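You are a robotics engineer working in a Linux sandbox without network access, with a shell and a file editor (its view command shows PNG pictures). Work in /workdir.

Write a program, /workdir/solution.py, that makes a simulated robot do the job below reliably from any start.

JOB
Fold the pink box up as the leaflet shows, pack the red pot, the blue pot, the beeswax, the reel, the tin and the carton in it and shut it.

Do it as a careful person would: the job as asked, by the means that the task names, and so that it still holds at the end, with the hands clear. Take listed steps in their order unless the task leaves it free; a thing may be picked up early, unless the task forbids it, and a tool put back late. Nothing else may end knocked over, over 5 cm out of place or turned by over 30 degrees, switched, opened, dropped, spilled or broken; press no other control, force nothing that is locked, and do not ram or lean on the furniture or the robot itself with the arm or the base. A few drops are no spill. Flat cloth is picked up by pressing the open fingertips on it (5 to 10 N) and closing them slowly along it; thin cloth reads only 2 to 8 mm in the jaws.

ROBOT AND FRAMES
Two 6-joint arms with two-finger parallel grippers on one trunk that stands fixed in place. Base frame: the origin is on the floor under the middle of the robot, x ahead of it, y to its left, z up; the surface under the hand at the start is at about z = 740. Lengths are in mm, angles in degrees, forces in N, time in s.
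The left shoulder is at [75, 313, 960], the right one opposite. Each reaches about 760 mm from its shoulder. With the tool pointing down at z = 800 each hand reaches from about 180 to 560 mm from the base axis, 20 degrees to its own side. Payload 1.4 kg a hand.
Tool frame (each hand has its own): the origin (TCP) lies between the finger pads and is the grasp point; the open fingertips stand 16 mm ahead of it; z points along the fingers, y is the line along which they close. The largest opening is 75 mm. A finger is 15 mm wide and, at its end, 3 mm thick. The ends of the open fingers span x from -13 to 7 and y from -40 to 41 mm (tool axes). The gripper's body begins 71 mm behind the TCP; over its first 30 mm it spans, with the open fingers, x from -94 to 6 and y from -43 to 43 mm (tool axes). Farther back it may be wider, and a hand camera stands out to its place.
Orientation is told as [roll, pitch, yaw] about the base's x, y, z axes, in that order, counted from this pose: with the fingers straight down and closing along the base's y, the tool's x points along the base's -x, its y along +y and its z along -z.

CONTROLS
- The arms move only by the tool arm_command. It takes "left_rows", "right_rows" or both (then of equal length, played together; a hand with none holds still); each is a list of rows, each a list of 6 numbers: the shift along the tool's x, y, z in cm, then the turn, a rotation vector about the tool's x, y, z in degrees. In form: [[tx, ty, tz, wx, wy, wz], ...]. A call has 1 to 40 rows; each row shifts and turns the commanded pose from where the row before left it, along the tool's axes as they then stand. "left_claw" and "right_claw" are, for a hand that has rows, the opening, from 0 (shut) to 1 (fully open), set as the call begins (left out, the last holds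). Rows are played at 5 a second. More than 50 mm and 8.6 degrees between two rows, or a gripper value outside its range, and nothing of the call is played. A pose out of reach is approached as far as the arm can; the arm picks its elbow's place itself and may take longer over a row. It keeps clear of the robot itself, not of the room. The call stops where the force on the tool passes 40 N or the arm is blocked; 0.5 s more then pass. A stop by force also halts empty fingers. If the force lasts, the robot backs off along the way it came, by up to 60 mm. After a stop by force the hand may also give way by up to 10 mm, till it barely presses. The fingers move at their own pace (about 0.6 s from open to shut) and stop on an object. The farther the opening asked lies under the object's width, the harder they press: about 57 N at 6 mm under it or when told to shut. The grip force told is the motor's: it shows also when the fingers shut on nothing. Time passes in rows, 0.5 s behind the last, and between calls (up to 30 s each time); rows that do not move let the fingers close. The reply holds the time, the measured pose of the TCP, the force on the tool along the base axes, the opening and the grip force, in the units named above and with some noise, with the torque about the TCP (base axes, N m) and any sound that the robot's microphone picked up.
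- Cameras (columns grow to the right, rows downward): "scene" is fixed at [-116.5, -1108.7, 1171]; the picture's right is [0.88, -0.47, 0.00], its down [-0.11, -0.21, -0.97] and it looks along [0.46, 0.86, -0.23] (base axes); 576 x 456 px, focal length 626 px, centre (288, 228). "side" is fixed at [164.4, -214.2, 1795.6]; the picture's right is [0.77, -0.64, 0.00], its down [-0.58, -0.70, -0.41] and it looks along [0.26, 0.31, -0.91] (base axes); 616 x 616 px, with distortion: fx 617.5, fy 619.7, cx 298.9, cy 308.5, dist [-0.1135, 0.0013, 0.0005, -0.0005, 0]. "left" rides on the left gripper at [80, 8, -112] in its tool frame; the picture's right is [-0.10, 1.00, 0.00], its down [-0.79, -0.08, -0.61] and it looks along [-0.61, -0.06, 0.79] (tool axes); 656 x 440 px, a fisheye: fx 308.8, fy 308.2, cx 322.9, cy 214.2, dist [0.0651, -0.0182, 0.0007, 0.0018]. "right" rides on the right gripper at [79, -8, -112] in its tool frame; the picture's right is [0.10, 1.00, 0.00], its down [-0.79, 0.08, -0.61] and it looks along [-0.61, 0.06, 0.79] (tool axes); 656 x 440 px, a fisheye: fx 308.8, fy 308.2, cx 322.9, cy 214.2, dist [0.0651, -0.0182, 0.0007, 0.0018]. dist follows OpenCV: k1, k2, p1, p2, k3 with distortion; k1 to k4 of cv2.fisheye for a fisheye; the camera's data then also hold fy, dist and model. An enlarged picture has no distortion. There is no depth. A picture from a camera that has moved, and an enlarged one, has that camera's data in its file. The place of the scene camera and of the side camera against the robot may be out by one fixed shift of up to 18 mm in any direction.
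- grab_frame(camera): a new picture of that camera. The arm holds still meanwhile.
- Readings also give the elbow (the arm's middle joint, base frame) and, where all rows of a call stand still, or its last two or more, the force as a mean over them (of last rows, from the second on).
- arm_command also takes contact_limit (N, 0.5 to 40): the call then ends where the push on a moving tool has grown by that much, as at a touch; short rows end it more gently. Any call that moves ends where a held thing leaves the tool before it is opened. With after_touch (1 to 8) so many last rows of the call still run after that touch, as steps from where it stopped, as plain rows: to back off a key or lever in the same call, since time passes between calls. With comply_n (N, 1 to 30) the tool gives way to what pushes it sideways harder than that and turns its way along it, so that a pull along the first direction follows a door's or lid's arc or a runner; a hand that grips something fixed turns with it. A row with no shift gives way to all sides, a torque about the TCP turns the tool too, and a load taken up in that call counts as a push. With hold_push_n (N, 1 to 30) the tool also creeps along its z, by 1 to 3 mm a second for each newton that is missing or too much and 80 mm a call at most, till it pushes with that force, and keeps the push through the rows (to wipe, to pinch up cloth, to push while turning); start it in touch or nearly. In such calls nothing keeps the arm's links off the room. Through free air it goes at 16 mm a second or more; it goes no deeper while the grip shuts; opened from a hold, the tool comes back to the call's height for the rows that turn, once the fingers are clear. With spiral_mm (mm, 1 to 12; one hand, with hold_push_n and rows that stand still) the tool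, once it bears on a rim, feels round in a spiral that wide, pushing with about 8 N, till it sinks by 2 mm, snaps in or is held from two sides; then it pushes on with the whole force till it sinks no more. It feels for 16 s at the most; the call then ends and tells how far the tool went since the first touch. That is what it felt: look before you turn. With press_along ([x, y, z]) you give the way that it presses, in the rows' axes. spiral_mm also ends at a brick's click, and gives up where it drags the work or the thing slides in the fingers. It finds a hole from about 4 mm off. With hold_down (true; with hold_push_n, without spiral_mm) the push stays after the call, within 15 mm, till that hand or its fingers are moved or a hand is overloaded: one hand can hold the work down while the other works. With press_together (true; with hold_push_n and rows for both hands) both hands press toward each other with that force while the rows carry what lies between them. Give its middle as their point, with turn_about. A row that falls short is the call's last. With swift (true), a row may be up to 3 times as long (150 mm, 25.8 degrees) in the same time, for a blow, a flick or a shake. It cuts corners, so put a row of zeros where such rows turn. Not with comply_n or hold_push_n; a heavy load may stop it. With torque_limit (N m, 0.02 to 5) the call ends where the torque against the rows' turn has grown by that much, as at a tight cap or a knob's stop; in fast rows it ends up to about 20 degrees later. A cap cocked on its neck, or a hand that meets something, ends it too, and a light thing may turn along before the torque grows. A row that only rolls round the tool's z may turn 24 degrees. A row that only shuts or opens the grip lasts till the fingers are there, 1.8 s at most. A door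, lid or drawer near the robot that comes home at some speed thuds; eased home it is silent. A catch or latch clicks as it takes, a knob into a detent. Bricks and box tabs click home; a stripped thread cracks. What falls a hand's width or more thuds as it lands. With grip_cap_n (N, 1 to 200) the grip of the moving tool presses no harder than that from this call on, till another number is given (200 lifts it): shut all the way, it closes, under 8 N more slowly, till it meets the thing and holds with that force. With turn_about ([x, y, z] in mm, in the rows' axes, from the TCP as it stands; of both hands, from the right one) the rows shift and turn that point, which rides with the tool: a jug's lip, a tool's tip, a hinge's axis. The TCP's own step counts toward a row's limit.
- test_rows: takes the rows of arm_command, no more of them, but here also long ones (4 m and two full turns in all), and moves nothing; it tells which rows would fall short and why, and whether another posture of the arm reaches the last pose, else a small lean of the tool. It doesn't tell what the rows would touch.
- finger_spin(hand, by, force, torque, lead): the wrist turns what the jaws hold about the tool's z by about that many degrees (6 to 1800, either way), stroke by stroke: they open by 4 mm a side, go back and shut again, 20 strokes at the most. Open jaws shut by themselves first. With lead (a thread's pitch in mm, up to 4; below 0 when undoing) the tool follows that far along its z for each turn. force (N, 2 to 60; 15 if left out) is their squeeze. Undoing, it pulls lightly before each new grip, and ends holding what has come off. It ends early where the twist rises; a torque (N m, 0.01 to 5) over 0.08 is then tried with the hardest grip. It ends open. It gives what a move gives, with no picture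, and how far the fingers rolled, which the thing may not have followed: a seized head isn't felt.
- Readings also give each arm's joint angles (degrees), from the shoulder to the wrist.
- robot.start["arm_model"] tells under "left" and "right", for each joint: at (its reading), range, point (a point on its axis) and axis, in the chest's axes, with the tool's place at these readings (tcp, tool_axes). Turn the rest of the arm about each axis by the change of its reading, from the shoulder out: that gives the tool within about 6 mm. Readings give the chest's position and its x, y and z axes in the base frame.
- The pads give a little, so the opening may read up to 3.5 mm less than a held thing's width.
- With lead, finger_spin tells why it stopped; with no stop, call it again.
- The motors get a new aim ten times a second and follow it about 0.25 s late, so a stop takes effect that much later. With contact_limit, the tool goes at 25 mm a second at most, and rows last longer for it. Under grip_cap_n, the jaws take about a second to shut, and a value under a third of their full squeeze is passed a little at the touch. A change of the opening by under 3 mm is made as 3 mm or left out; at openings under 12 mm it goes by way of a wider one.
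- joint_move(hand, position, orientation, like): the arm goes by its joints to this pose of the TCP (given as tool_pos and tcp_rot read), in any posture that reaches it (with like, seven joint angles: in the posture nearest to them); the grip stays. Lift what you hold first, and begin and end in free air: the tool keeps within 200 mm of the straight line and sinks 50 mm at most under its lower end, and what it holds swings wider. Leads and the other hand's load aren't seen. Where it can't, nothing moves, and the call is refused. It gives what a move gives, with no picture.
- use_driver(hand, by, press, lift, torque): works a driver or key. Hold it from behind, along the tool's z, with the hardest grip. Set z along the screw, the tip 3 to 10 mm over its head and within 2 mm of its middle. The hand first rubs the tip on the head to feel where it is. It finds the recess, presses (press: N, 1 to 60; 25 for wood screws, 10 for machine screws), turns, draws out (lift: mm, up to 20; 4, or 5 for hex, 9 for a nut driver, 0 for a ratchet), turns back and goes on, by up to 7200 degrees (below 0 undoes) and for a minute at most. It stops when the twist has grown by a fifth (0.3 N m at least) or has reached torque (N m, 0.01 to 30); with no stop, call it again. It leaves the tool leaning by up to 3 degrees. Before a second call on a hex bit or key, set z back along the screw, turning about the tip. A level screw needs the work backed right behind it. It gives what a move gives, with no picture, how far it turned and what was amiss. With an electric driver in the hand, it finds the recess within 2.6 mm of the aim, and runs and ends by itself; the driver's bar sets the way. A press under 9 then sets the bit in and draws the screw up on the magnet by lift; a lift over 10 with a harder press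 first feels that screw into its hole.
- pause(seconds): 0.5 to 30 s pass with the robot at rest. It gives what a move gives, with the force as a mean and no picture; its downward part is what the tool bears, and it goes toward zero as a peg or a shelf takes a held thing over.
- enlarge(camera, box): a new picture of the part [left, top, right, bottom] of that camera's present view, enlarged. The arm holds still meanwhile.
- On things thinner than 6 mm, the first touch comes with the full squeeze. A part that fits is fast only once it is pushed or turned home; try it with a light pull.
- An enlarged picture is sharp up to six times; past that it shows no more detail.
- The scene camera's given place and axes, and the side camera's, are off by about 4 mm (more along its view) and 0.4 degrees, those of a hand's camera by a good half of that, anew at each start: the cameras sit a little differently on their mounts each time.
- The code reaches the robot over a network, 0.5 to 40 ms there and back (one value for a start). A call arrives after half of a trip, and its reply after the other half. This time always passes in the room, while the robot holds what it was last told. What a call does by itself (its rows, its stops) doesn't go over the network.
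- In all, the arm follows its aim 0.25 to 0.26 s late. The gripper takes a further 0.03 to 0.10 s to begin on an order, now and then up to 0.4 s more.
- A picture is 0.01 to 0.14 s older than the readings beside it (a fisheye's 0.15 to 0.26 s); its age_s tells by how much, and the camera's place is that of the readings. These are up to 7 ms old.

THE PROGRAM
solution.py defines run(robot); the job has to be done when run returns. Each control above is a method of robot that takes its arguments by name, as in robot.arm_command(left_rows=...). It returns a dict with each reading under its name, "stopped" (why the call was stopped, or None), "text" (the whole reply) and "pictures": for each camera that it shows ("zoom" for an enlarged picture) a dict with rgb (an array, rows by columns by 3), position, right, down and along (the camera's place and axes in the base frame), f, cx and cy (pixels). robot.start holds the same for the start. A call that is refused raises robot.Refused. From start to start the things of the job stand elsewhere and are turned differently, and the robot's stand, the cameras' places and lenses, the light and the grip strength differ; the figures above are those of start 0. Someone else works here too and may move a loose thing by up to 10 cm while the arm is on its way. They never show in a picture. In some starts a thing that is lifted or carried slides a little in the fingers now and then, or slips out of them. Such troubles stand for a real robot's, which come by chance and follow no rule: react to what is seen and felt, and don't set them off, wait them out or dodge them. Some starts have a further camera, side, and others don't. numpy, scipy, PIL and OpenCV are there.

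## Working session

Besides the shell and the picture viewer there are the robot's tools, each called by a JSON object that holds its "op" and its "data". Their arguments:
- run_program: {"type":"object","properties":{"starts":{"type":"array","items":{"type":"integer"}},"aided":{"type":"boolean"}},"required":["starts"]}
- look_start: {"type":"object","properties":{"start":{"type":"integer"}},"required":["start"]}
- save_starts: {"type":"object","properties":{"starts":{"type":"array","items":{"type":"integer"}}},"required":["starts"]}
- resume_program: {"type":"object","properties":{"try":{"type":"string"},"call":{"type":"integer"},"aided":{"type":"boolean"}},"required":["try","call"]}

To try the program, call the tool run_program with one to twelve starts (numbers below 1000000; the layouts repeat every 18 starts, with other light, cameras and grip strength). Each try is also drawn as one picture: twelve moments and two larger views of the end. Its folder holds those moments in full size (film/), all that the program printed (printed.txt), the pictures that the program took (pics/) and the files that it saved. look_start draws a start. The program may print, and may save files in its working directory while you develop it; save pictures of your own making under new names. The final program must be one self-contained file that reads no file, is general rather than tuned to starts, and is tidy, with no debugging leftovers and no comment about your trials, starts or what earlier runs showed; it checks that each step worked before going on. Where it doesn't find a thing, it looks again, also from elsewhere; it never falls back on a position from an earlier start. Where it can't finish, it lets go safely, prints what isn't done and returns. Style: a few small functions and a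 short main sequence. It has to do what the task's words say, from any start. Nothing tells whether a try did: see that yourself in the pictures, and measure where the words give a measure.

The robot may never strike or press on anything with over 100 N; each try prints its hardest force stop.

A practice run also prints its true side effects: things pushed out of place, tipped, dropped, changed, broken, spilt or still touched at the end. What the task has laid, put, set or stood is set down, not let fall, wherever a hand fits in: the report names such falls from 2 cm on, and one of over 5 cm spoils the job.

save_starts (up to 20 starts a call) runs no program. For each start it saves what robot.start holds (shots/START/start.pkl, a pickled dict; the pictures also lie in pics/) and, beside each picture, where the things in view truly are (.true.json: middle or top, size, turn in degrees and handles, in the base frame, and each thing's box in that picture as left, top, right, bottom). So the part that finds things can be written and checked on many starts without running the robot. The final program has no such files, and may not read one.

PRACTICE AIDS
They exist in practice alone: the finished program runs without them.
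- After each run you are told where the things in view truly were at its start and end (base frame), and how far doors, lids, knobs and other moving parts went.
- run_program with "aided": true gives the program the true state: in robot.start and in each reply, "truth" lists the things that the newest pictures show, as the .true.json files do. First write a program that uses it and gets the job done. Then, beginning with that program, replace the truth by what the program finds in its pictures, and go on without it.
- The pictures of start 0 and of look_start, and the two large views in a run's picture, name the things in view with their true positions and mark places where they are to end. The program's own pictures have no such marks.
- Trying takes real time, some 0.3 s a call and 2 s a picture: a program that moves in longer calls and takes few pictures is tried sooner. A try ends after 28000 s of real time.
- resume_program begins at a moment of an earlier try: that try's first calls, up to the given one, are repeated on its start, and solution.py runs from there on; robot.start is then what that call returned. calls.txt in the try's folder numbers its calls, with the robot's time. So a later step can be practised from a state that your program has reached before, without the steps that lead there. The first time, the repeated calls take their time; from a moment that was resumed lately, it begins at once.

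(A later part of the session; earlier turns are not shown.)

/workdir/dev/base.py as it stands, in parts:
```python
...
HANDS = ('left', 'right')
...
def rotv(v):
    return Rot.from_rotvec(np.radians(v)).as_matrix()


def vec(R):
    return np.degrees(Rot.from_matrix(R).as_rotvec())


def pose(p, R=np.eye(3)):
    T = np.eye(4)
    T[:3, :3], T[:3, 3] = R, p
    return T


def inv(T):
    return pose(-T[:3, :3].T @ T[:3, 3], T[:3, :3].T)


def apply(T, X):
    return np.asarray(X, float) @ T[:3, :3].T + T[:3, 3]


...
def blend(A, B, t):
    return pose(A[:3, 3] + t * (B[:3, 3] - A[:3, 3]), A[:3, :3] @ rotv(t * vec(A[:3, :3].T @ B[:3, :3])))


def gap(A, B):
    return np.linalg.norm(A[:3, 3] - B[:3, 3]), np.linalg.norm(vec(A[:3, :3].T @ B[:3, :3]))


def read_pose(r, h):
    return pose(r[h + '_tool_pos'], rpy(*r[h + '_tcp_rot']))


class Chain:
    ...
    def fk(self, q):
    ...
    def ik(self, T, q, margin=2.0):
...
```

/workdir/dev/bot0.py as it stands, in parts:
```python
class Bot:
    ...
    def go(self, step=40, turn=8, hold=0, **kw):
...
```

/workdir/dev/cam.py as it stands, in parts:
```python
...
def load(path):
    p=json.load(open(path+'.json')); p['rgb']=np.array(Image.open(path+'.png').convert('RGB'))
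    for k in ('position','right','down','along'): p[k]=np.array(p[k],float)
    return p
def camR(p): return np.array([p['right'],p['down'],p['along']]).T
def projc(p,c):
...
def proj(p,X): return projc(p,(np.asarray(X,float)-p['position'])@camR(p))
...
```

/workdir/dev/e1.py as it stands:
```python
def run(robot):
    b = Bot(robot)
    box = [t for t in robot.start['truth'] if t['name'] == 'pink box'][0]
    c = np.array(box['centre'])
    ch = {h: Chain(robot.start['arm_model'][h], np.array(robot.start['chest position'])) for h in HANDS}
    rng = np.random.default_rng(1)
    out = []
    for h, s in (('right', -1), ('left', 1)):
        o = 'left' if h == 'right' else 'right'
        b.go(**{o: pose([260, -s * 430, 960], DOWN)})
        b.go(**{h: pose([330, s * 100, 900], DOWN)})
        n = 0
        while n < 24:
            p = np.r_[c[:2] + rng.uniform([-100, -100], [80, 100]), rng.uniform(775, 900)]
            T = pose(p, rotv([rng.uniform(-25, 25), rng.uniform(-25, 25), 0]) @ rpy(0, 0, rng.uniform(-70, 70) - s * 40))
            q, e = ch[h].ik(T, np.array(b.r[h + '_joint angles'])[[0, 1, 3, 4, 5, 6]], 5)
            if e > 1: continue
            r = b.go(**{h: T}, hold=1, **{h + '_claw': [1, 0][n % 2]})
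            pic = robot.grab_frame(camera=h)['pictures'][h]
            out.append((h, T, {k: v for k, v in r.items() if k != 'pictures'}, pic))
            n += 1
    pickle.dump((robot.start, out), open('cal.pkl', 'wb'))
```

View /workdir/pics/m1.png

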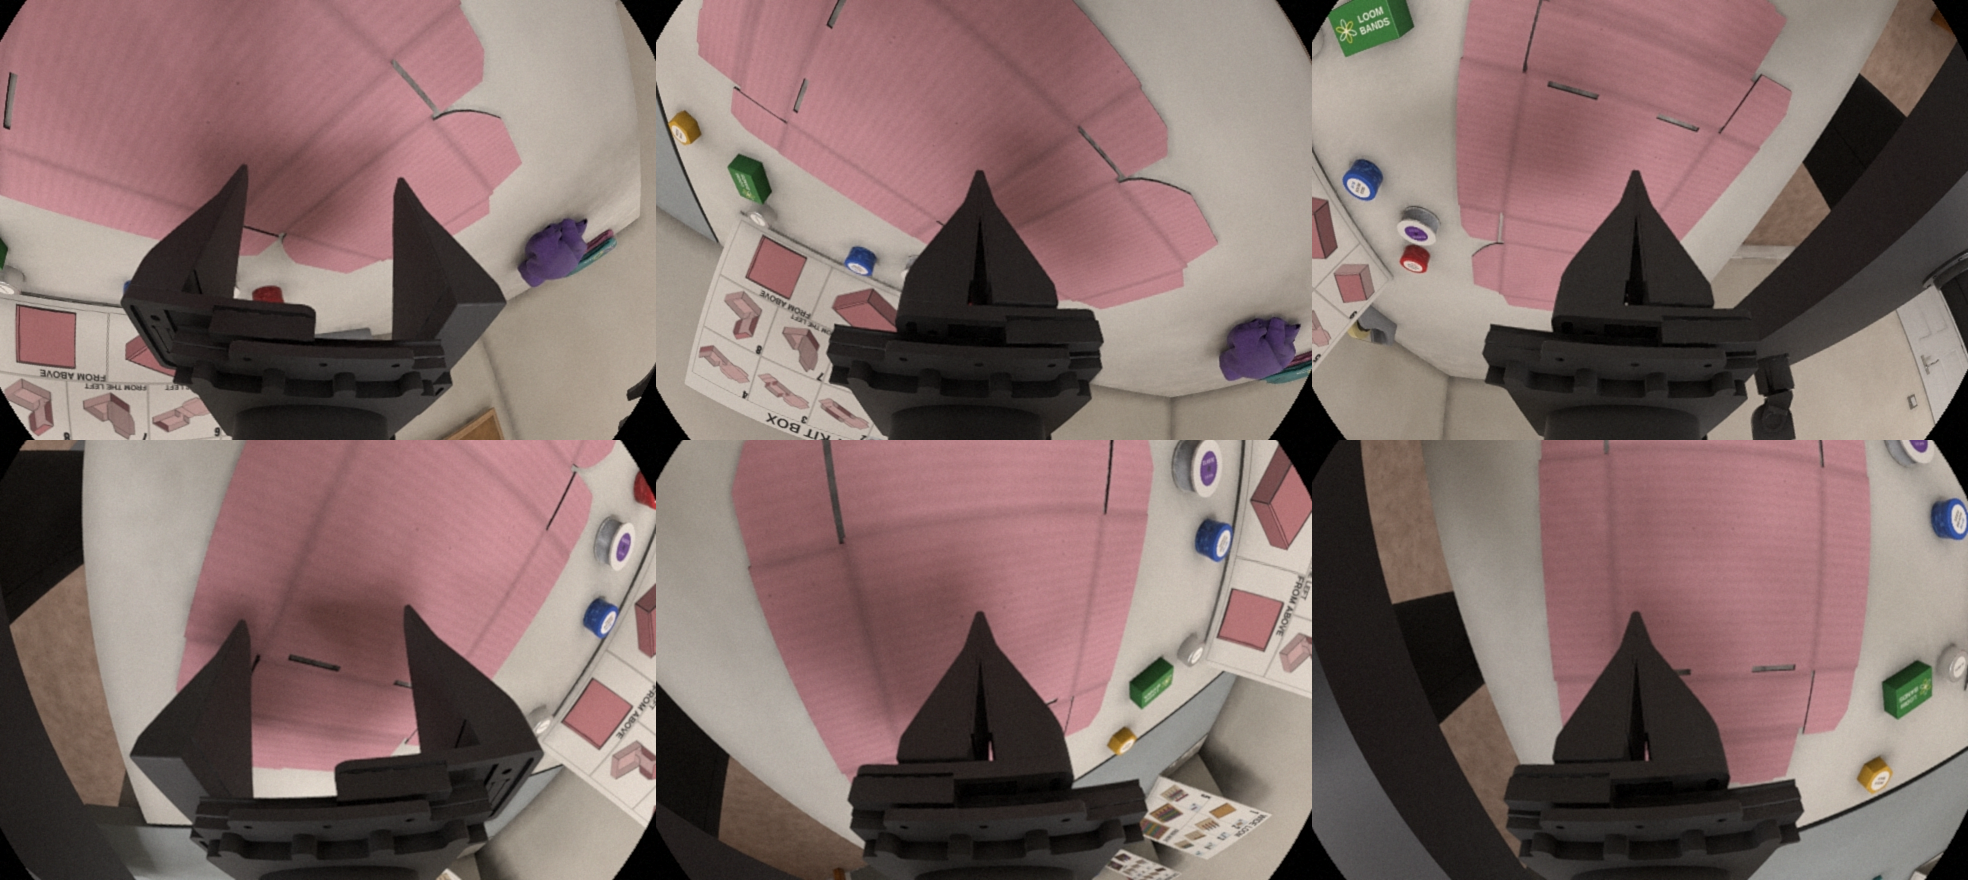

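```bash
cd /workdir; cat > dev/fit0.py <<'E'
import sys; sys.path.insert(0,'/workdir/dev')
from base import *
from cam import projc, camR
from PIL import Image
from scipy.optimize import least_squares
HALF=[(0,322.6),(55.7,322.6),(67.5,283.2),(72.5,283.2),(72.5,276),(112.2,261),(112.2,180.4),(106.4,168),(98,155),(89.6,144),(83,139),(72.5,136.7),(72.5,130),(76.5,130),(76.5,79.2),(79.7,79.2),(79.7,134),(112.6,134),(122.7,113.6),(122.7,79),(124.3,79),(124.3,-79),(122.7,-79),(122.7,-118.7),(112.8,-138),(79.7,-138),(79.7,-79),(78,-79),(78,-129.8),(73.4,-129.8),(71,-182.7),(57.5,-182.7),(57.5,-185.7),(26,-185.7),(26,-182.7),(0,-182.7)]
SKIP={25,26,27}
SLOT=[(23.8,-72.9),(23.8,-77.5),(60.3,-77.5),(60.3,-72.9),(23.8,-72.9)]
def samples(half=HALF,step=4):
    P,N,I=[],[],[]
    segs=[(a,b,i) for i,(a,b) in enumerate(zip(half,half[1:])) if i not in SKIP]+[(a,b,100+i) for i,(a,b) in enumerate(zip(SLOT,SLOT[1:]))]
    for a,b,i in segs:
        a,b=np.array(a,float),np.array(b,float); L=np.linalg.norm(b-a)
        if L<4: continue
        t=(b-a)/L; k=max(1,int((L-2)/step))
        for s in (np.arange(k)+.5)/k:
            p=a+t*(1+s*(L-2)); n=np.array([-t[1],t[0]])
            for m in (1,-1):
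                P.append([m*p[0],p[1],3]); N.append([m*n[0],n[1],0]); I.append(i)
    return np.array(P),np.array(N),np.array(I)
def feat(rgb):
    f=rgb.astype(np.float32)
    return np.dstack([f[...,0]+f[...,2]-2*f[...,1], f.sum(2)/3])
def edges(F,q,n,rng):
    s=np.arange(-rng-3,rng+3.01,0.5)
    g=(q[:,None]+n[:,None]*s[None,:,None]-0.5).astype(np.float32)
    pr=cv2.remap(F,g[...,0],g[...,1],cv2.INTER_LINEAR,borderValue=0)
    m,L=pr[...,0],pr[...,1]
    d=np.zeros_like(m); d[:,2:-2]=m[:,:-4]+m[:,1:-3]-m[:,3:-1]-m[:,4:]
    ins=np.roll(m/(L+8),5,1); out=np.roll(L,-6,1)
    sc=d*(ins>0.2)*np.exp(-.5*(s/rng)**2); sc[:,:6]=0; sc[:,-6:]=0
    k=sc.argmax(1); i=np.arange(len(k)); k=np.clip(k,3,len(s)-4)
    w=np.maximum(np.stack([d[i,k+j] for j in range(-3,4)],1)-0.3*d[i,k][:,None],0)
    off=s[k]+0.5*(w@np.arange(-3,4))/(w.sum(1)+1e-6)
    ok=(sc[i,k]>0.45*np.maximum(m[i,np.maximum(k-5,0)],15))
    return off,ok
def gmask(pic):
    L=cv2.GaussianBlur(pic['rgb'].astype(np.float32),(0,0),1.5)
    d=(L.max(2)<75).astype(np.uint8)
    d=cv2.morphologyEx(d,cv2.MORPH_OPEN,np.ones((5,5),np.uint8))
    return cv2.dilate(d,np.ones((9,9),np.uint8))
def fit(pic,C,half=HALF,ranges=(40,30,20,12,8,5,3,3)):
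    "C: camera pose in box frame"
    P,N,I=samples(half); F=feat(pic['rgb']); G=gmask(pic); H,W=G.shape
    for rng in ranges:
        Ci=inv(C); q=projc(pic,apply(Ci,P)); T=np.cross(N,[0,0,1])
        t=projc(pic,apply(Ci,P+T*.5))-q; n=np.stack([-t[:,1],t[:,0]],1); n/=np.linalg.norm(n,axis=1)[:,None]
        n*=np.sign(((projc(pic,apply(Ci,P+N*.5))-q)*n).sum(1))[:,None]
        off,ok=edges(F,q,n,rng); e=q+n*off[:,None]
        ok&=(e[:,0]>4)&(e[:,0]<W-4)&(e[:,1]>4)&(e[:,1]<H-4)&(apply(Ci,P)[:,2]>10)
        ok[ok]&=G[e[ok,1].astype(int),e[ok,0].astype(int)]==0
        def res(x):
            c=C@pose(x[:3],rotv(x[3:]))
            return np.r_[((projc(pic,apply(inv(c),P[ok]))-e[ok])*n[ok]).sum(1), x/np.array([6,6,6,4,4,4])*rng/8]
        s=least_squares(res,np.zeros(6),loss='cauchy',f_scale=max(.5,rng/6),max_nfev=15)
        C=C@pose(s.x[:3],rotv(s.x[3:]))
    r=s.fun[:-6]
    return C,dict(P=P[ok],N=N[ok],I=I[ok],e=e[ok],n=n[ok],r=r)
def camT(p): return pose(p['position'],Rot.from_matrix(camR(p)).as_matrix())
if __name__=='__main__':
    st,out=pickle.load(open(sys.argv[1],'rb'))
    res=[]
    for h,T,r,pic in out:
        b=[t for t in r['truth'] if t['name']=='pink box'][0]
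        B=pose(b['centre'][:2]+[740],rotv([0,0,b['yaw']]))
        C,d=fit(pic,inv(B)@camT(pic))
        M=read_pose(r,h); X=inv(M)@camT(pic); Tt=B@C@inv(X)
        print(h[0],len(d['r']),(abs(d['r'])<1).sum(),np.median(abs(d['r'])).round(2),'dp',(Tt[:3,3]-M[:3,3]).round(1),'dr base',vec(Tt[:3,:3]@M[:3,:3].T).round(1),'tool',vec(M[:3,:3].T@Tt[:3,:3]).round(1),'lag',(M[:3,3]-T[:3,3]).round(1))
        res.append((h,T,r,pic,B,C,d))
    pickle.dump((st,res),open(sys.argv[1]+'.fit','wb'))
E
python3 dev/fit0.py runs/005_start5/cal.pkl; python3 dev/fit0.py runs/005_start0/cal.pkl | awk 'NR%3==0'
```

```text
r 222 220 0.14 dp [  3.2 -12.5   0.4] dr base [-0.9  2.2 -2.8] tool [0.8 1.6 3.3] lag [ 1.4 -6.   3.2]
r 261 258 0.13 dp [ 3.  -9.7  0.5] dr base [-0.5  1.3 -2.9] tool [0.6 1.9 2.6] lag [-1.4  0.7  3.9]
r 294 292 0.14 dp [ 2.5 -8.1  2.2] dr base [-0.8  0.3 -3.3] tool [-1.2  0.6  3.2] lag [ 1.4  2.2 -4.6]
r 269 268 0.15 dp [ 0.4 -9.8  2.4] dr base [-1.1  1.7 -3. ] tool [-1.1  0.6  3.4] lag [-0.7 -3.  -4.1]
r 215 212 0.19 dp [ 1.3 -8.7  3.7] dr base [-0.4  1.1 -3. ] tool [-0.9  0.7  3. ] lag [-1.4 -2.8  3.6]
r 212 212 0.13 dp [  3.1 -12.2  -0.5] dr base [-0.8  1.7 -2.7] tool [-0.9  1.7  2.7] lag [-3.6 -1.1 -2.7]
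r 248 243 0.22 dp [ 3.6 -6.4  5. ] dr base [-1.3  1.6 -2.9] tool [-0.1  0.6  3.5] lag [2.9 0.5 3.6]
r 350 347 0.18 dp [ 3.9 -4.2  5.7] dr base [-1.1  1.4 -2.8] tool [0.1 0.9 3.2] lag [-1.3  1.8  3.8]
r 288 286 0.12 dp [  1.2 -11.7  -1.1] dr base [-0.6  2.2 -2.6] tool [0.5 1.7 3. ] lag [-0.4  0.8 -3.7]
r 234 234 0.13 dp [ 0.8 -3.9  0.8] dr base [-0.1 -0.1 -3. ] tool [0.  1.3 2.7] lag [-2.   3.3  4.7]
r 183 181 0.12 dp [  5.2 -10.7   3.2] dr base [-1.8  1.7 -3.1] tool [0.6 1.7 3.6] lag [-0.2  0.3 -5.2]
r 281 280 0.14 dp [ 3.3 -4.6  4.1] dr base [-0.8  0.7 -3.3] tool [-0.2  0.9  3.3] lag [-0.8  3.2  2.6]
r 180 176 0.17 dp [ 2.4 -7.8  2.6] dr base [-0.8  0.9 -3.1] tool [-0.3  1.8  2.8] lag [-3.3  2.8 -3. ]
r 223 222 0.13 dp [ 0.9 -7.   2. ] dr base [-0.3  1.4 -2.8] tool [1.3 1.2 2.6] lag [-2.8 -0.5  3.4]
r 286 285 0.16 dp [ 5.  -9.4  2.3] dr base [-1.2  1.8 -3. ] tool [1.4 0.8 3.4] lag [ 1.4 -1.   6.3]
r 197 197 0.12 dp [ -1.9 -10.4  -1.2] dr base [-0.1  2.  -2.6] tool [-0.8  1.3  2.9] lag [-1.4 -0.8 -6. ]
r 270 265 0.14 dp [  2.3 -13.9   0.3] dr base [-0.9  1.8 -3.3] tool [-1.1  1.   3.6] lag [ 0.8  0.  -4.6]
r 288 287 0.14 dp [-1.3 -8.7  0.1] dr base [ 0.1  2.2 -2.2] tool [0.6 1.5 2.6] lag [-3.4 -0.8  0.9]
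r 224 222 0.13 dp [ 4.3 -9.4  1.4] dr base [-0.9  1.1 -3.3] tool [0.3 1.7 3.1] lag [-1.4  1.4  5.3]
r 209 208 0.13 dp [ 4.7 -4.4  3.7] dr base [-1.4  0.5 -3.1] tool [-0.3  0.9  3.3] lag [ 0.4  0.3 -5.4]
r 225 224 0.16 dp [  4.9 -11.4   2.2] dr base [-1.5  1.7 -2.9] tool [0.  1.7 3.3] lag [-1.4 -3.4  3.4]
r 258 255 0.15 dp [  1.4 -11.6   0.1] dr base [-0.5  1.1 -3.2] tool [-1.2  1.1  3. ] lag [-0.3 -0.5 -3.4]
r 298 293 0.14 dp [ 1.9 -8.6  2.1] dr base [-0.8  1.6 -2.6] tool [1.5 0.9 2.7] lag [2.1 2.2 5.4]
r 248 245 0.14 dp [  2.9 -12.7   2.4] dr base [-1.   1.2 -3.8] tool [-1.4  0.8  3.8] lag [-0.3  0.7 -3.1]
l 157 155 0.12 dp [ 5.   5.5 -2.5] dr base [ 1.9 -0.3  1.3] tool [-0.8  2.  -0.9] lag [ 1.5 -0.7  3.4]
l 172 172 0.13 dp [ 2.1  3.3 -6.3] dr base [1.6 0.5 1.4] tool [ 0.7  2.  -0.7] lag [-1.5  0.9 -2.3]
l 141 141 0.21 dp [ 4.1  4.4 -1.9] dr base [ 1.6 -1.1  0.9] tool [-0.2  1.9 -0.9] lag [ 0.3 -0.6  2. ]
l 162 162 0.18 dp [ 4.9  4.2 -1.2] dr base [ 1.8 -0.9  0.5] tool [-0.4  1.9 -0.6] lag [1.7 0.6 3.7]
l 169 167 0.15 dp [-1.9  2.6 -4.3] dr base [2.2 1.2 1.5] tool [ 0.9  2.1 -1.8] lag [-1.1  1.3 -0.5]
l 171 169 0.13 dp [ 5.7  1.7 -6.7] dr base [1.6 2.  1.4] tool [-2.6  0.4 -1.4] lag [-1.6 -1.  -4.2]
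l 213 211 0.12 dp [ 2.6  4.9 -3.5] dr base [1.4 0.2 1.6] tool [ 0.4  1.9 -0.9] lag [-1.   0.5 -4.7]
l 295 294 0.15 dp [ 5.   3.9 -3.4] dr base [2.3 0.2 1.2] tool [-2.   1.4 -1. ] lag [-0.1  2.  -5.8]
l 192 192 0.11 dp [ 1.9  0.  -4.7] dr base [2.3 1.6 1.5] tool [-1.6  2.1 -1.7] lag [-0.3 -1.4  5.6]
l 100 99 0.14 dp [ 0.8  6.6 -2.9] dr base [3.  0.4 1.3] tool [ 0.5  2.1 -2.4] lag [1.4 1.7 1.6]
l 149 149 0.17 dp [ 3.5  4.7 -6.8] dr base [1.7 0.7 1.7] tool [ 0.5  2.2 -1.1] lag [ 1.6  1.1 -4.9]
l 345 344 0.15 dp [ 5.1  3.5 -5.1] dr base [2.3 0.9 1.3] tool [-2.5  0.4 -1. ] lag [ 1.3 -1.  -3.7]
l 245 243 0.17 dp [ 5.8  4.2 -3.1] dr base [ 2.2 -0.1  1.4] tool [-2.   1.1 -1.3] lag [-1.4  1.6  1.4]
l 227 225 0.13 dp [ 4.4  1.4 -1.3] dr base [ 1.9 -0.7  0.7] tool [-1.2  1.6 -0.9] lag [-0.9 -4.3  2. ]
l 148 148 0.19 dp [ 3.2  5.5 -2.6] dr base [ 2.1 -0.5  1.3] tool [ 0.2  2.1 -1.3] lag [-0.8  2.7 -5.5]
l 361 358 0.13 dp [ 5.8  3.5 -3.5] dr base [ 2.2 -0.1  0.9] tool [-2.2  0.6 -0.7] lag [-1.7 -0.6 -4.3]
l 296 295 0.13 dp [ 8.8  6.4 -4.5] dr base [2.2 0.7 1.3] tool [-2.6 -0.5 -0.5] lag [-0.3  0.4 -4.2]
l 164 164 0.13 dp [ 4.3  4.7 -1.4] dr base [ 1.7 -0.3  1.6] tool [-0.   2.  -1.2] lag [ 1.1 -0.7  1.9]
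l 214 214 0.16 dp [ 4.   1.4 -1.8] dr base [ 1.7 -0.9  0.5] tool [-1.3  1.4 -0.7] lag [-1.4  0.2  1.9]
l 220 220 0.15 dp [ 2.1  2.  -5. ] dr base [2.5 0.6 1.2] tool [-2.   1.8 -1. ] lag [-0.7 -0.1 -4.5]
l 177 177 0.16 dp [-0.1  5.6 -4.2] dr base [2.5 0.5 1.7] tool [ 0.6  2.2 -2. ] lag [ 3.   0.7 -4.6]
l 238 238 0.16 dp [ 3.8  1.3 -2.6] dr base [ 1.9 -0.1  0.9] tool [-1.6  1.3 -0.6] lag [-1.5 -1.4  1.7]
l 224 221 0.16 dp [ 4.   4.4 -4.6] dr base [2.3 0.5 2.1] tool [-1.7  2.  -1.7] lag [ 3.3  2.9 -4.9]
l 219 217 0.14 dp [ 0.   0.9 -0.2] dr base [ 2.5 -0.1  0.7] tool [-0.3  2.1 -1.5] lag [-1.2 -0.8  1.8]
r 275 273 0.16 dp [-1.   2.7 -5.5] dr base [1.3 0.7 2.1] tool [ 0.1 -1.3 -2.2] lag [ 0.9  1.7 -3.9]
r 254 254 0.22 dp [ 0.5 -0.6 -2.9] dr base [1.3 0.  2.1] tool [-0.4 -1.3 -2.1] lag [-0.4 -2.   1.9]
r 292 291 0.14 dp [-0.1 -0.  -1.6] dr base [ 2.1 -1.1  2. ] tool [-1.3 -0.8 -2.7] lag [-3.5  1.   3.2]
r 212 211 0.18 dp [-0.1 -2.4 -3.3] dr base [1.  1.1 1.4] tool [-1.4 -0.2 -1.5] lag [2.1 1.9 4. ]
r 300 299 0.17 dp [-0.1 -0.7 -3.9] dr base [ 1.6 -0.1  2.2] tool [-0.9 -1.  -2.4] lag [-1.3  0.2 -5. ]
r 249 246 0.16 dp [-0.7 -4.2 -2.2] dr base [ 0.8 -0.6  2.3] tool [-0.8  0.  -2.4] lag [ 3.6 -0.4  5.9]
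r 114 114 0.15 dp [ 0.5 -0.8 -5.3] dr base [1.2 0.5 1.9] tool [ 0.1 -1.4 -1.8] lag [ 1.1 -1.3  2.9]
r 212 212 0.13 dp [ 0.2  0.  -2.9] dr base [ 0.4 -0.3  2.4] tool [-0.2 -0.8 -2.3] lag [-13.8 -11.8  43.1]
l 328 327 0.12 dp [ 2.   6.4 -2.1] dr base [1.3 0.7 1.8] tool [-1.9  0.3 -1.4] lag [-0.8 25.  -5. ]
l 176 176 0.14 dp [ 2.   9.4 -0.6] dr base [1.7 0.4 2.1] tool [ 0.2  2.  -1.7] lag [ 0.4 22.6 -6.9]
l 135 134 0.16 dp [-1.8  9.  -2.2] dr base [1.7 1.7 1.7] tool [ 1.2  1.5 -2.2] lag [ 13.6  18.4 -10.5]
l 239 239 0.12 dp [ 0.3  7.6 -0.2] dr base [1.6 1.1 1.5] tool [-0.9  1.8 -1.5] lag [ 16.   28.5 -19.1]
l 162 162 0.12 dp [-1.6  6.7 -2.6] dr base [0.8 1.  1.6] tool [-0.3  1.8 -1. ] lag [121.6 131.1  51.8]
l 356 356 0.12 dp [3.  3.9 1.3] dr base [1.8 0.6 1.7] tool [-1.4  0.8 -2. ] lag [29.4 28.4 67.1]
l 236 235 0.11 dp [ 2.5  4.4 -2.4] dr base [0.8 1.2 1.2] tool [-1.6 -0.7 -0.8] lag [98.  83.4 62.8]
l 229 229 0.11 dp [-1.5  5.2 -1.9] dr base [0.6 1.6 1.9] tool [-1.1  1.6 -1.7] lag [ 61.6 137.4  74.3]
```

```bash
cd /workdir; cat > dev/cal1.py <<'E'
import sys; sys.path.insert(0,'/workdir/dev')
from fit0 import *
np.set_printoptions(suppress=True,precision=2,linewidth=160)
for fn in sys.argv[1:]:
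  st,res=pickle.load(open(fn,'rb'))
  for h,T,r,pic,B,C,d in res:
    ks=[k for k in r if not any(k.startswith(x) for x in ('left_','right_','chest','truth','text','time','stopped')) and 'allow' not in k]
    if ks or r['stopped']: print(h,T[:3,3],r['stopped'],{k:r[k] for k in ks})
  for H in HANDS:
    ch=Chain(st['arm_model'][H],np.array(st['chest position']))
    D=[x for x in res if x[0]==H]
    Q=np.array([np.array(x[2][H+'_joint angles'])[[0,1,3,4,5,6]] for x in D])
    print(H,'fk err',np.array([gap(ch.fk(q)[0],read_pose(x[2],H)) for q,x in zip(Q,D)]).max(0))
    def grav(q):
        T,J,pts=ch.fk(q); ax=J[3:].T
        com=[(pts[1]+pts[2])/2,(pts[2]+pts[3])/2,pts[3],pts[4],apply(T,[-35,0,-100])]; m=[1.3,1.0,.45,.4,.7]
        return np.array([sum(m[j]*9.81*np.cross(com[j]-pts[i],[0,0,-1])@ax[i]/1000 for j in range(max(i-1,0),5)) for i in range(6)])
    G=np.array([grav(q) for q in Q])
    dirn=np.array([np.clip((ch.ik(x[1],q)[0]-q)/0.15,-1,1) for q,x in zip(Q,D)])
    for name in ['off','off+comp','off+comp+sign','off+comp+dir','all']:
        def f(x,full=False):
            out=[]
            for q,g,s,dd in zip(Q,G,dirn,D):
                dq=x[:6].copy()
                if name!='off': dq+=x[12:18]*g
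                if 'sign' in name or name=='all': dq+=x[18:24]*np.tanh(g/0.05)
                if 'dir' in name or name=='all': dq+=x[24:30]*s
                M=read_pose(dd[2],H); X=inv(M)@camT(dd[3])
                P=ch.fk(q+dq)[0]@inv(ch.fk(q)[0])@M
                Tt=pose([x[30],x[31],0],np.eye(3))@dd[4]@pose([0,0,0],rotv([0,0,x[32]]))@dd[5]@inv(X@pose(x[6:9],rotv(x[9:12])))
                out.append(np.r_[Tt[:3,3]-P[:3,3],3*vec(Tt[:3,:3]@P[:3,:3].T)])
            out=np.array(out)
            if full: return out
            return np.r_[out.ravel(),x[:6]*.1,x[6:9]/4,x[9:12]*1.5,x[12:30]*.2,x[30:]*2]
        s=least_squares(f,np.zeros(33),loss='soft_l1'); o=f(s.x,True)
        print(name,'rms',np.sqrt((o**2).mean(0))/[1,1,1,3,3,3])
        if name in('all',): print(' off',s.x[:6],'cam',s.x[6:12],'\n comp',s.x[12:18],'sign',s.x[18:24],'dir',s.x[24:30],s.x[30:])
E
python3 dev/cal1.py runs/005_start5/cal.pkl.fit runs/005_start0/cal.pkl.fit | cut -c1-400
```

```text
left fk err [0.68 0.12]
off rms [0.91 1.16 0.63 0.22 0.21 0.24]
off+comp rms [0.81 1.14 0.52 0.12 0.13 0.23]
off+comp+sign rms [0.8  1.09 0.5  0.13 0.14 0.23]
off+comp+dir rms [0.63 0.73 0.45 0.13 0.15 0.11]
all rms [0.57 0.66 0.46 0.14 0.16 0.11]
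 off [-0.27  0.86 -1.09  2.04  1.4   1.61] cam [-1.2   0.01  4.21 -0.05  0.04  0.12] 
 comp [ 0.   -0.01  0.01  0.61  1.1  -0.  ] sign [ 0.    0.21 -0.27  0.13 -0.15  0.05] dir [-0.22 -0.08 -0.    0.02 -0.11 -0.14] [-1.91  0.51  0.6 ]
right fk err [0.82 0.14]
off rms [0.77 1.32 0.62 0.21 0.28 0.23]
off+comp rms [0.75 1.31 0.62 0.17 0.17 0.23]
off+comp+sign rms [0.87 1.12 0.63 0.15 0.13 0.23]
off+comp+dir rms [0.9  1.11 0.5  0.13 0.17 0.18]
all rms [0.99 0.97 0.51 0.12 0.12 0.18]
 off [-1.36  0.03 -0.38  0.91 -0.45  2.49] cam [ 0.4   2.31 -3.86  0.03 -0.14 -0.17] 
 comp [-0.    0.03  0.11  0.32  0.79  0.02] sign [ 0.    0.01 -0.09  0.25 -0.06  0.16] dir [-0.12 -0.06  0.04 -0.04 -0.11 -0.09] [-1.13 -0.68 -0.67]
right [354.67 -23.24 777.09] None {'right hand out of reach, approached as far as the arm can': 'row 3 (row 3: joint 4 at its end (1 is at the shoulder); short by 2.0 mm and 4.0 degrees)'}
left [292.1  -86.64 859.34] None {'left hand out of reach, approached as far as the arm can': 'row 7 (row 7: the arm would meet the other arm; short by 20.0 mm and 7.0 degrees)'}
left [324.96 -41.07 832.91] None {'left hand out of reach, approached as far as the arm can': 'row 4 (row 4: the arm would meet the other arm; short by 17.0 mm and 7.0 degrees)'}
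left [ 297.75 -113.56  801.42] None {'left hand out of reach, approached as far as the arm can': 'row 3 (row 3: the arm would meet the other arm; short by 20.0 mm and 8.0 degrees)'}
left [321.41 -75.3  836.75] None {'left hand out of reach, approached as far as the arm can': 'row 6 (row 6: joint 4 at its end (1 is at the shoulder); short by 9.0 mm and 5.0 degrees)'}
left [324.37  31.72 809.73] None {'left hand out of reach, approached as far as the arm can': 'row 4 (row 4: joint 4 at its end (1 is at the shoulder); short by 9.0 mm and 4.0 degrees)'}
left [322.7  -53.33 842.91] None {'left hand out of reach, approached as far as the arm can': 'row 4 (row 4: joint 6 at its end (1 is at the shoulder); short by 1.0 mm and 3.0 degrees)'}
left [321.53 -28.57 823.23] None {'left hand out of reach, approached as far as the arm can': 'row 12 (row 12: joint 4 at its end (1 is at the shoulder); short by 1.0 mm and 8.0 degrees)'}
left fk err [0.68 0.12]
off rms [1.09 1.   0.8  0.19 0.25 0.26]
off+comp rms [0.9  0.99 0.75 0.15 0.2  0.25]
off+comp+sign rms [0.9  0.95 0.75 0.15 0.18 0.24]
off+comp+dir rms [0.85 0.93 0.75 0.14 0.2  0.26]
all rms [0.87 0.9  0.75 0.14 0.19 0.25]
 off [-0.42  0.08  0.33  1.22  0.43  1.86] cam [-0.37 -0.43 -1.95  0.2   0.05  0.04] 
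 comp [ 0.    0.03 -0.13  0.77 -0.92 -0.1 ] sign [0.   0.02 0.08 0.08 0.23 0.33] dir [-0.1   0.   -0.06 -0.04 -0.01 -0.  ] [-2.23  0.71  0.68]
right fk err [0.76 0.17]
off rms [1.09 1.04 0.78 0.27 0.25 0.21]
off+comp rms [1.04 0.98 0.79 0.18 0.19 0.19]
off+comp+sign rms [1.01 0.83 0.79 0.19 0.19 0.18]
off+comp+dir rms [0.72 0.66 0.69 0.16 0.17 0.14]
all rms [0.65 0.54 0.69 0.17 0.17 0.14]
 off [-0.42 -0.66 -0.07 -1.01 -1.14 -2.67] cam [ 0.46 -1.09  1.29  0.07 -0.1  -0.09] 
 comp [-0.    0.06  0.15  0.3  -0.    0.01] sign [-0.   -0.16 -0.02  0.16  0.16  0.36] dir [-0.13 -0.06 -0.04 -0.04 -0.08 -0.03] [ 1.81  0.7  -0.01]
```

```bash
cd /workdir; cat > dev/e2.py <<'E'

def run(robot):
    import os
    print(os.getcwd(), os.path.exists('/workdir/dev/base.py'))
    b = Bot(robot)
    sc = robot.start['pictures']['scene']
    def shot(T, claw):
        r = b.go(right=T, hold=3, right_claw=claw)
        M = read_pose(r, 'right')
        c = apply(M, [-15, 0, -95]) - sc['position']
        q = np.array([c @ sc['right'], c @ sc['down']]) / (c @ sc['along']) * sc['f'] + [sc['cx'], sc['cy']]
        w = 140 / (c @ sc['along']) * sc['f']
        z = robot.enlarge(camera='scene', box=[int(max(0,q[0] - w)), int(max(0,q[1] - w)), int(min(575,q[0] + w)), int(min(455,q[1] + w))])['pictures']['zoom']
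        out.append((M, z))
    out = []
    p = np.array([380, -60, 850.])
    d = p + [0, 0, 50] - sc['position']; d /= np.linalg.norm(d)
    x = np.cross([0, 0, 1], d); x /= np.linalg.norm(x)
    R = np.array([x, d, np.cross(x, d)]).T
    shot(pose(p, R), 0)
    R2 = np.array([-d, x, np.cross(-d, x)]).T
    shot(pose(p, R2), 0)
    shot(pose(p, R2), 1)
    pickle.dump(out, open('g.pkl', 'wb'))
E
cat dev/base.py dev/bot0.py dev/e2.py > solution.py
```

```text
(no output)
```

{"op": "run_program", "data": {"starts": [3]}}

```text
start 3: the program ran to its end; ended at 5 s after 6 calls; force stops 0; side effects: none; picture: runs/006_start3/film.png
truly, at the start (base frame, mm): pink box middle [401.0, 26.0, 741.0], turned 29.0 degrees; red pot middle [600.0, 360.0, 751.0], turned -87.0 degrees; pink box inside top [400.0, 27.0, 743.0], turned 29.0 degrees; blue pot middle [676.0, 117.0, 751.0], turned 113.0 degrees; beeswax middle [611.0, -129.0, 749.0], turned -129.0 degrees; reel middle [589.0, 82.0, 750.0], turned 80.0 degrees; tin middle [605.0, 296.0, 749.0], turned 70.0 degrees; carton middle [639.0, -10.0, 750.0], turned -139.0 degrees; pink box left front ear middle [364.0, -117.0, 741.0], turned to -0.0 degrees (shut 90.0, open 0.0); pink box left side middle [312.0, -23.0, 741.0], turned to -0.0 degrees (shut 90.0, open 0.0); pink box front wall middle [451.0, -67.0, 741.0], turned to -0.0 degrees (shut 90.0, open 0.0); pink box wall top middle [465.0, -91.0, 741.0], turned to -0.0 degrees (shut 90.0, open 0.0); pink box inner wall middle [478.0, -115.0, 741.0], turned to 0.0 degrees (shut 90.0, open 0.0); pink box left back ear middle [262.0, 69.0, 741.0], turned to 0.0 degrees (shut 90.0, open 0.0); pink box back wall middle [350.0, 118.0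, 741.0], turned to -0.0 degrees (shut 90.0, open 0.0); pink box right front ear middle [540.0, -20.0, 741.0], turned to -0.0 degrees (shut 90.0, open 0.0)
truly, at the end (base frame, mm): pink box middle [401.0, 26.0, 741.0], turned 29.0 degrees; red pot middle [600.0, 360.0, 751.0], turned -87.0 degrees; pink box inside top [400.0, 27.0, 743.0], turned 29.0 degrees; blue pot middle [676.0, 117.0, 751.0], turned 113.0 degrees; beeswax middle [611.0, -129.0, 749.0], turned -129.0 degrees; reel middle [589.0, 82.0, 750.0], turned 80.0 degrees; tin middle [605.0, 296.0, 749.0], turned 70.0 degrees; carton middle [639.0, -10.0, 750.0], turned -139.0 degrees; pink box left front ear middle [364.0, -117.0, 741.0], turned to -0.0 degrees (shut 90.0, open 0.0); pink box left side middle [312.0, -23.0, 741.0], turned to -0.0 degrees (shut 90.0, open 0.0); pink box front wall middle [451.0, -67.0, 741.0], turned to -0.0 degrees (shut 90.0, open 0.0); pink box wall top middle [465.0, -91.0, 741.0], turned to -0.0 degrees (shut 90.0, open 0.0); pink box inner wall middle [478.0, -115.0, 741.0], turned to 0.0 degrees (shut 90.0, open 0.0); pink box left back ear middle [262.0, 69.0, 741.0], turned to 0.0 degrees (shut 90.0, open 0.0); pink box right front ear middle [540.0, -20.0, 741.0], turned to -0.0 degrees (shut 90.0, open 0.0); pink box right side middle [489.0, 74.0, 741.0], turned to -0.0 degrees (shut 90.0, open 0.0)
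truly, parts that move: pink box left front ear turns from 90 (shut) to 0 (open) degrees: -0 at the start, -0 to -0 on the way, -0 at the end; pink box left side turns from 90 (shut) to 0 (open) degrees: -0 at the start, -0 to -0 on the way, -0 at the end; pink box front wall turns from 90 (shut) to 0 (open) degrees: -0 at the start, -0 to -0 on the way, -0 at the end; pink box wall top turns from 90 (shut) to 0 (open) degrees: -0 at the start, -0 to -0 on the way, -0 at the end; pink box inner wall turns from 90 (shut) to 0 (open) degrees: 0 at the start, 0 to 0 on the way, 0 at the end; pink box left back ear turns from 90 (shut) to 0 (open) degrees: 0 at the start, 0 to 0 on the way, 0 at the end; pink box back wall turns from 90 (shut) to 0 (open) degrees: -0 at the start, -0 to -0 on the way, -0 at the end; pink box right front ear turns from 90 (shut) to 0 (open) degrees: -0 at the start, -0 to -0 on the way, -0 at the end
/workdir/runs/006_start3 True
```

```bash
cd /workdir; cat runs/006*/printed.txt; python3 - <<'E'
import sys; sys.path.insert(0,'dev')
from base import *
from cam import *
out=pickle.load(open('runs/006_start3/g.pkl','rb'))
ims=[]
for i,(M,z) in enumerate(out):
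    s=3
    a,b=np.meshgrid(np.arange(-130,110,1/s) if i==0 else np.arange(-80,80,1/s),np.arange(-230,40,1/s))
    X=np.stack([a,a*0,b],-1) if i==0 else np.stack([a*0,a,b],-1)
    q=proj(z,apply(M,X)).astype(np.float32)-.5
    im=cv2.remap(z['rgb'],q[...,0],q[...,1],cv2.INTER_CUBIC)
    im=(255*(im/255.)**.55).astype(np.uint8)
    for g in range(-240,120,20):
        x=int((g-a[0,0])*s); y=int((g-b[0,0])*s)
        cv2.line(im,(x,0),(x,8),(255,255,0)); cv2.putText(im,str(g),(x-10,20),0,.35,(255,255,0))
        cv2.line(im,(0,y),(8,y),(255,255,0)); cv2.putText(im,str(g),(10,y+4),0,.35,(255,255,0))
        for g2 in range(-240,120,20): cv2.circle(im,(x,int((g2-b[0,0])*s)),1,(0,255,255),-1)
    ims.append(im)
Image.fromarray(np.hstack(ims)).save('pics/m1.png')
E
```

```text
/workdir/runs/006_start3 True
```

View /workdir/pics/m1.png

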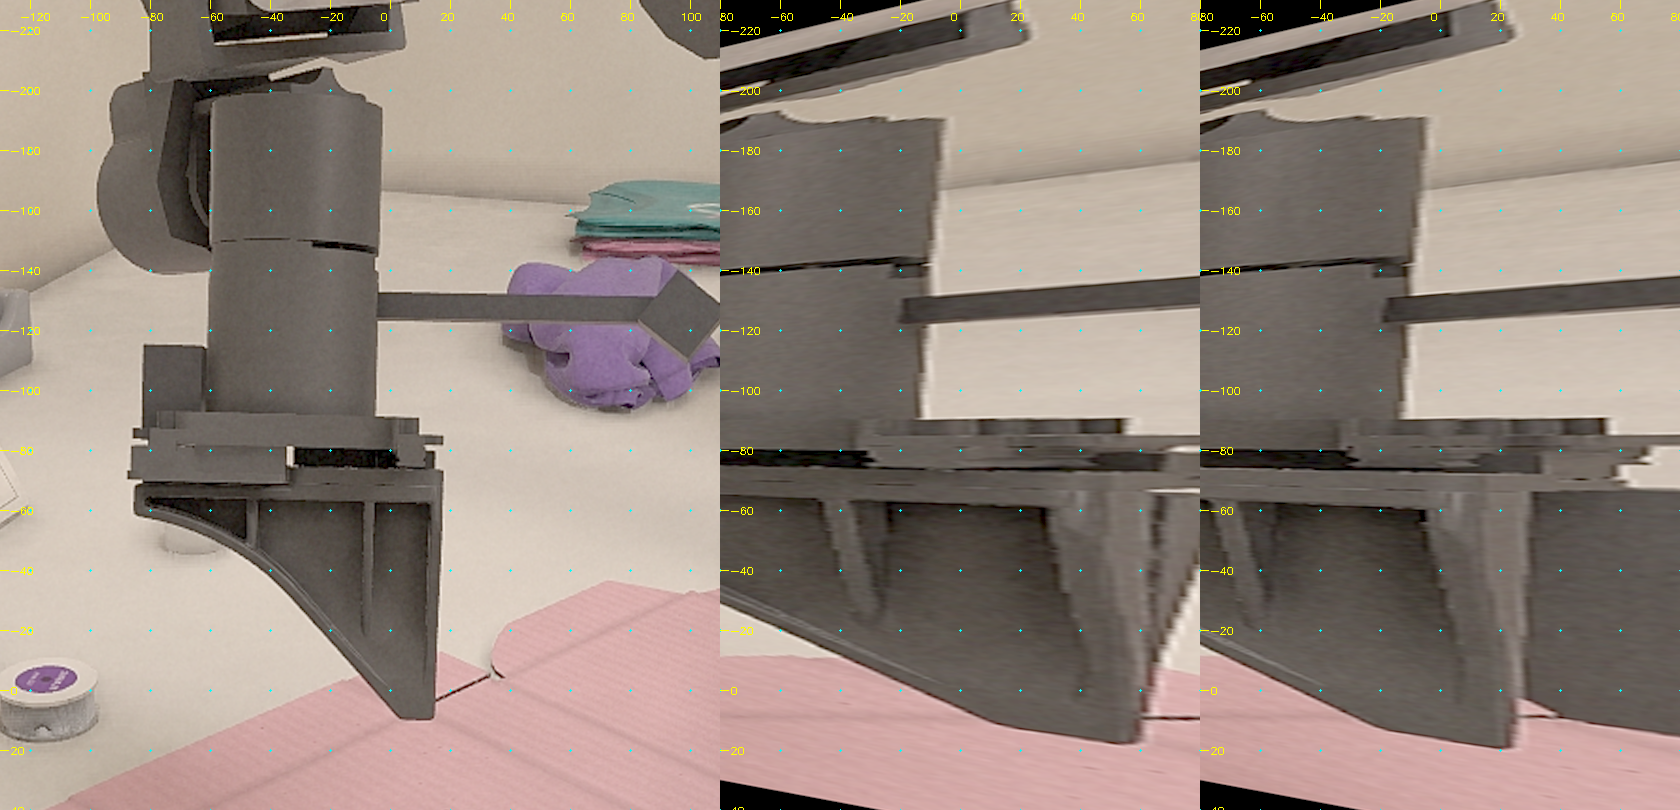

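```bash
cd /workdir; cat >> dev/cam.py <<'E'
def rays(p,q):
    q=np.asarray(q,float); a=(q[...,0]-p['cx'])/p['f']; b=(q[...,1]-p['cy'])/p.get('fy',p['f'])
    if p.get('model')=='fisheye':
        d=np.hypot(a,b)+1e-12; th=d.copy(); k=p['dist']
        for _ in range(8):
            t2=th*th; th=d/(1+t2*(k[0]+t2*(k[1]+t2*(k[2]+t2*k[3]))))
        return np.stack([a/d*np.sin(th),b/d*np.sin(th),np.cos(th)],-1)
    return np.stack([a,b,a*0+1],-1)
E
python3 - <<'E'
import sys; sys.path.insert(0,'dev')
from fit0 import *
from cam import *
np.set_printoptions(suppress=True,precision=2,linewidth=160)
st,res=pickle.load(open('runs/005_start5/cal.pkl.fit','rb'))
for H in HANDS:
    ch=Chain(st['arm_model'][H],np.array(st['chest position']))
    D=[x for x in res if x[0]==H]; prev=None; L=[];S=[]
    for h,T,r,pic,B,C,d in D:
        q=np.array(r[H+'_joint angles'])[[0,1,3,4,5,6]]
        qm=ch.ik(read_pose(r,H),q)[0]; qc=ch.ik(T,q)[0]
        if prev is not None:
            qp=ch.ik(blend(prev,T,0.9),q)[0]
            L.append(qc-qm); S.append(qc-qp)
        prev=T
    L=np.array(L);S=np.array(S)
    for j in range(6):
        p=S[:,j]>.3; n=S[:,j]<-.3
        print(H,j,'pos',L[p,j].mean().round(2),L[p,j].std().round(2),'neg',L[n,j].mean().round(2),L[n,j].std().round(2))
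ims=[]
for k in (1,25,0,24):
    h,T,r,pic,B,C,d=res[k]; M=read_pose(r,h); s=5
    a,b=np.meshgrid(np.arange(-45,45,1/s) if k%2 else np.arange(0,70,1/s),np.arange(-80,30,1/s))
    q=proj(pic,apply(M,np.stack([a*0+6,a,b],-1))).astype(np.float32)-.5
    im=cv2.remap(pic['rgb'],q[...,0],q[...,1],cv2.INTER_CUBIC)
    im=(255*(im/255.)**.55).astype(np.uint8)
    for g in range(-100,100,10):
        x=int((g-a[0,0])*s); y=int((g-b[0,0])*s)
        cv2.putText(im,str(g),(x-10,12),0,.35,(255,255,0)); cv2.putText(im,str(g),(2,y+4),0,.35,(255,255,0))
        for g2 in range(-100,100,10): cv2.circle(im,(x,int((g2-b[0,0])*s)),1,(0,255,255),-1)
    ims.append(im)
Image.fromarray(np.hstack(ims)).save('pics/m1.png')
E
```

```text
left 0 pos 0.24 0.1 neg -0.12 0.08
left 1 pos 0.67 0.28 neg -0.94 0.19
left 2 pos 0.45 0.27 neg -0.61 0.51
left 3 pos 0.36 0.36 neg -0.39 0.36
left 4 pos 0.47 0.12 neg -0.29 0.1
left 5 pos 0.45 0.14 neg -0.43 0.17
right 0 pos -0.03 0.19 neg -0.14 0.09
right 1 pos 0.82 0.32 neg -1.0 0.16
right 2 pos 0.53 0.37 neg -0.67 0.53
right 3 pos 0.32 0.33 neg -0.48 0.25
right 4 pos 0.5 0.14 neg -0.43 0.2
right 5 pos 0.2 0.21 neg -0.46 0.09
```

View /workdir/pics/m1.png

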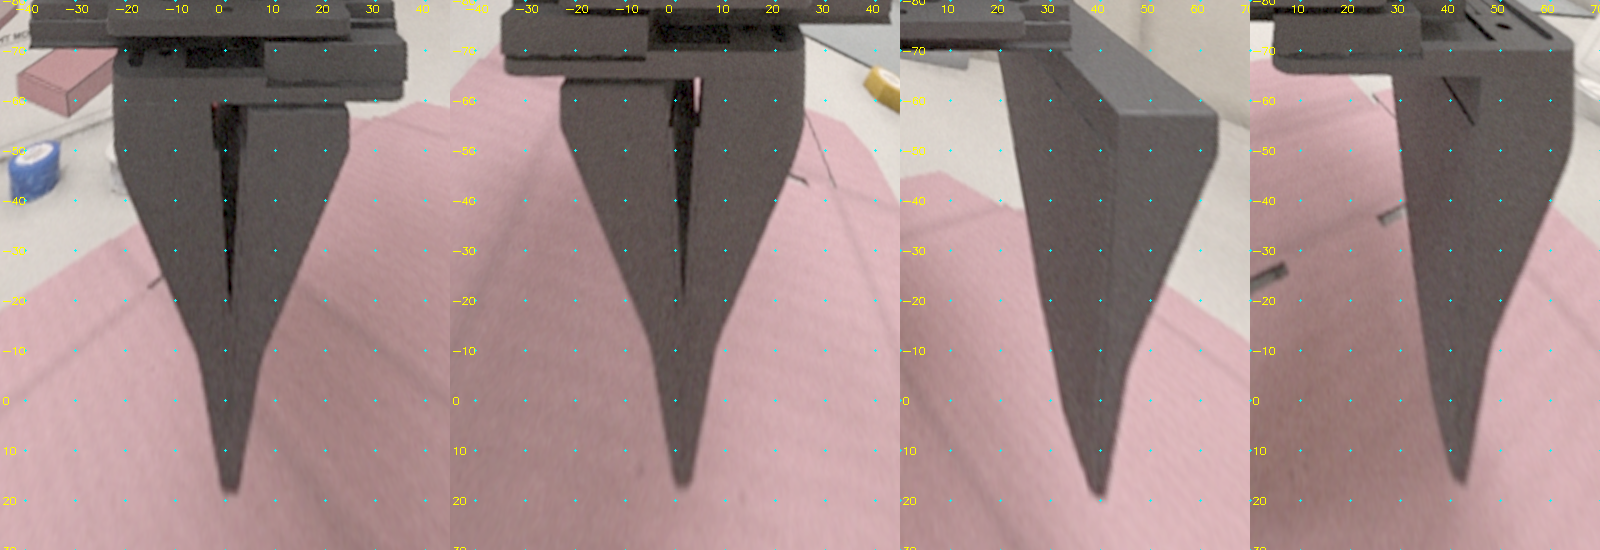

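```bash
cd /workdir; python3 - <<'E'
import sys; sys.path.insert(0,'dev')
from fit0 import *
np.set_printoptions(suppress=True,precision=2,linewidth=160)
st,res=pickle.load(open('runs/005_start5/cal.pkl.fit','rb'))
for H in HANDS:
    ch=Chain(st['arm_model'][H],np.array(st['chest position']))
    D=[x for x in res if x[0]==H]; L=[];S=[]
    for h,T,r,pic,B,C,d in D:
        q=np.array(r[H+'_joint angles'])[[0,1,3,4,5,6]]
        qm=ch.ik(read_pose(r,H),q)[0]; qc=ch.ik(T,q)[0]
        J=ch.fk(qm)[1]; J[:3]/=1000
        L.append(np.radians(qc-qm)); S.append(J.T@np.r_[r[H+'_wrist_force'],r[H+'_ft_torque']])
    L=np.array(L);S=np.array(S)
    for j in range(6):
        k=np.polyfit(L[:,j],S[:,j],1); print(H,j,k,np.std(S[:,j]-np.polyval(k,L[:,j])).round(3),S[:,j].std().round(2))
E
```

```text
left 0 [-8.83 -0.01] 0.282 0.28
left 1 [15.99  0.11] 0.387 0.45
left 2 [-65.09  -0.04] 0.722 1.01
left 3 [40.79 -0.01] 0.646 0.73
left 4 [-0.1   0.01] 0.105 0.11
left 5 [1.97 0.01] 0.072 0.07
right 0 [-3.36  0.04] 0.283 0.28
right 1 [12.98  0.1 ] 0.291 0.36
right 2 [-57.48   0.15] 0.612 0.95
right 3 [51.02  0.29] 0.656 0.77
right 4 [ 0.94 -0.02] 0.073 0.07
right 5 [-5.67 -0.05] 0.064 0.07
```

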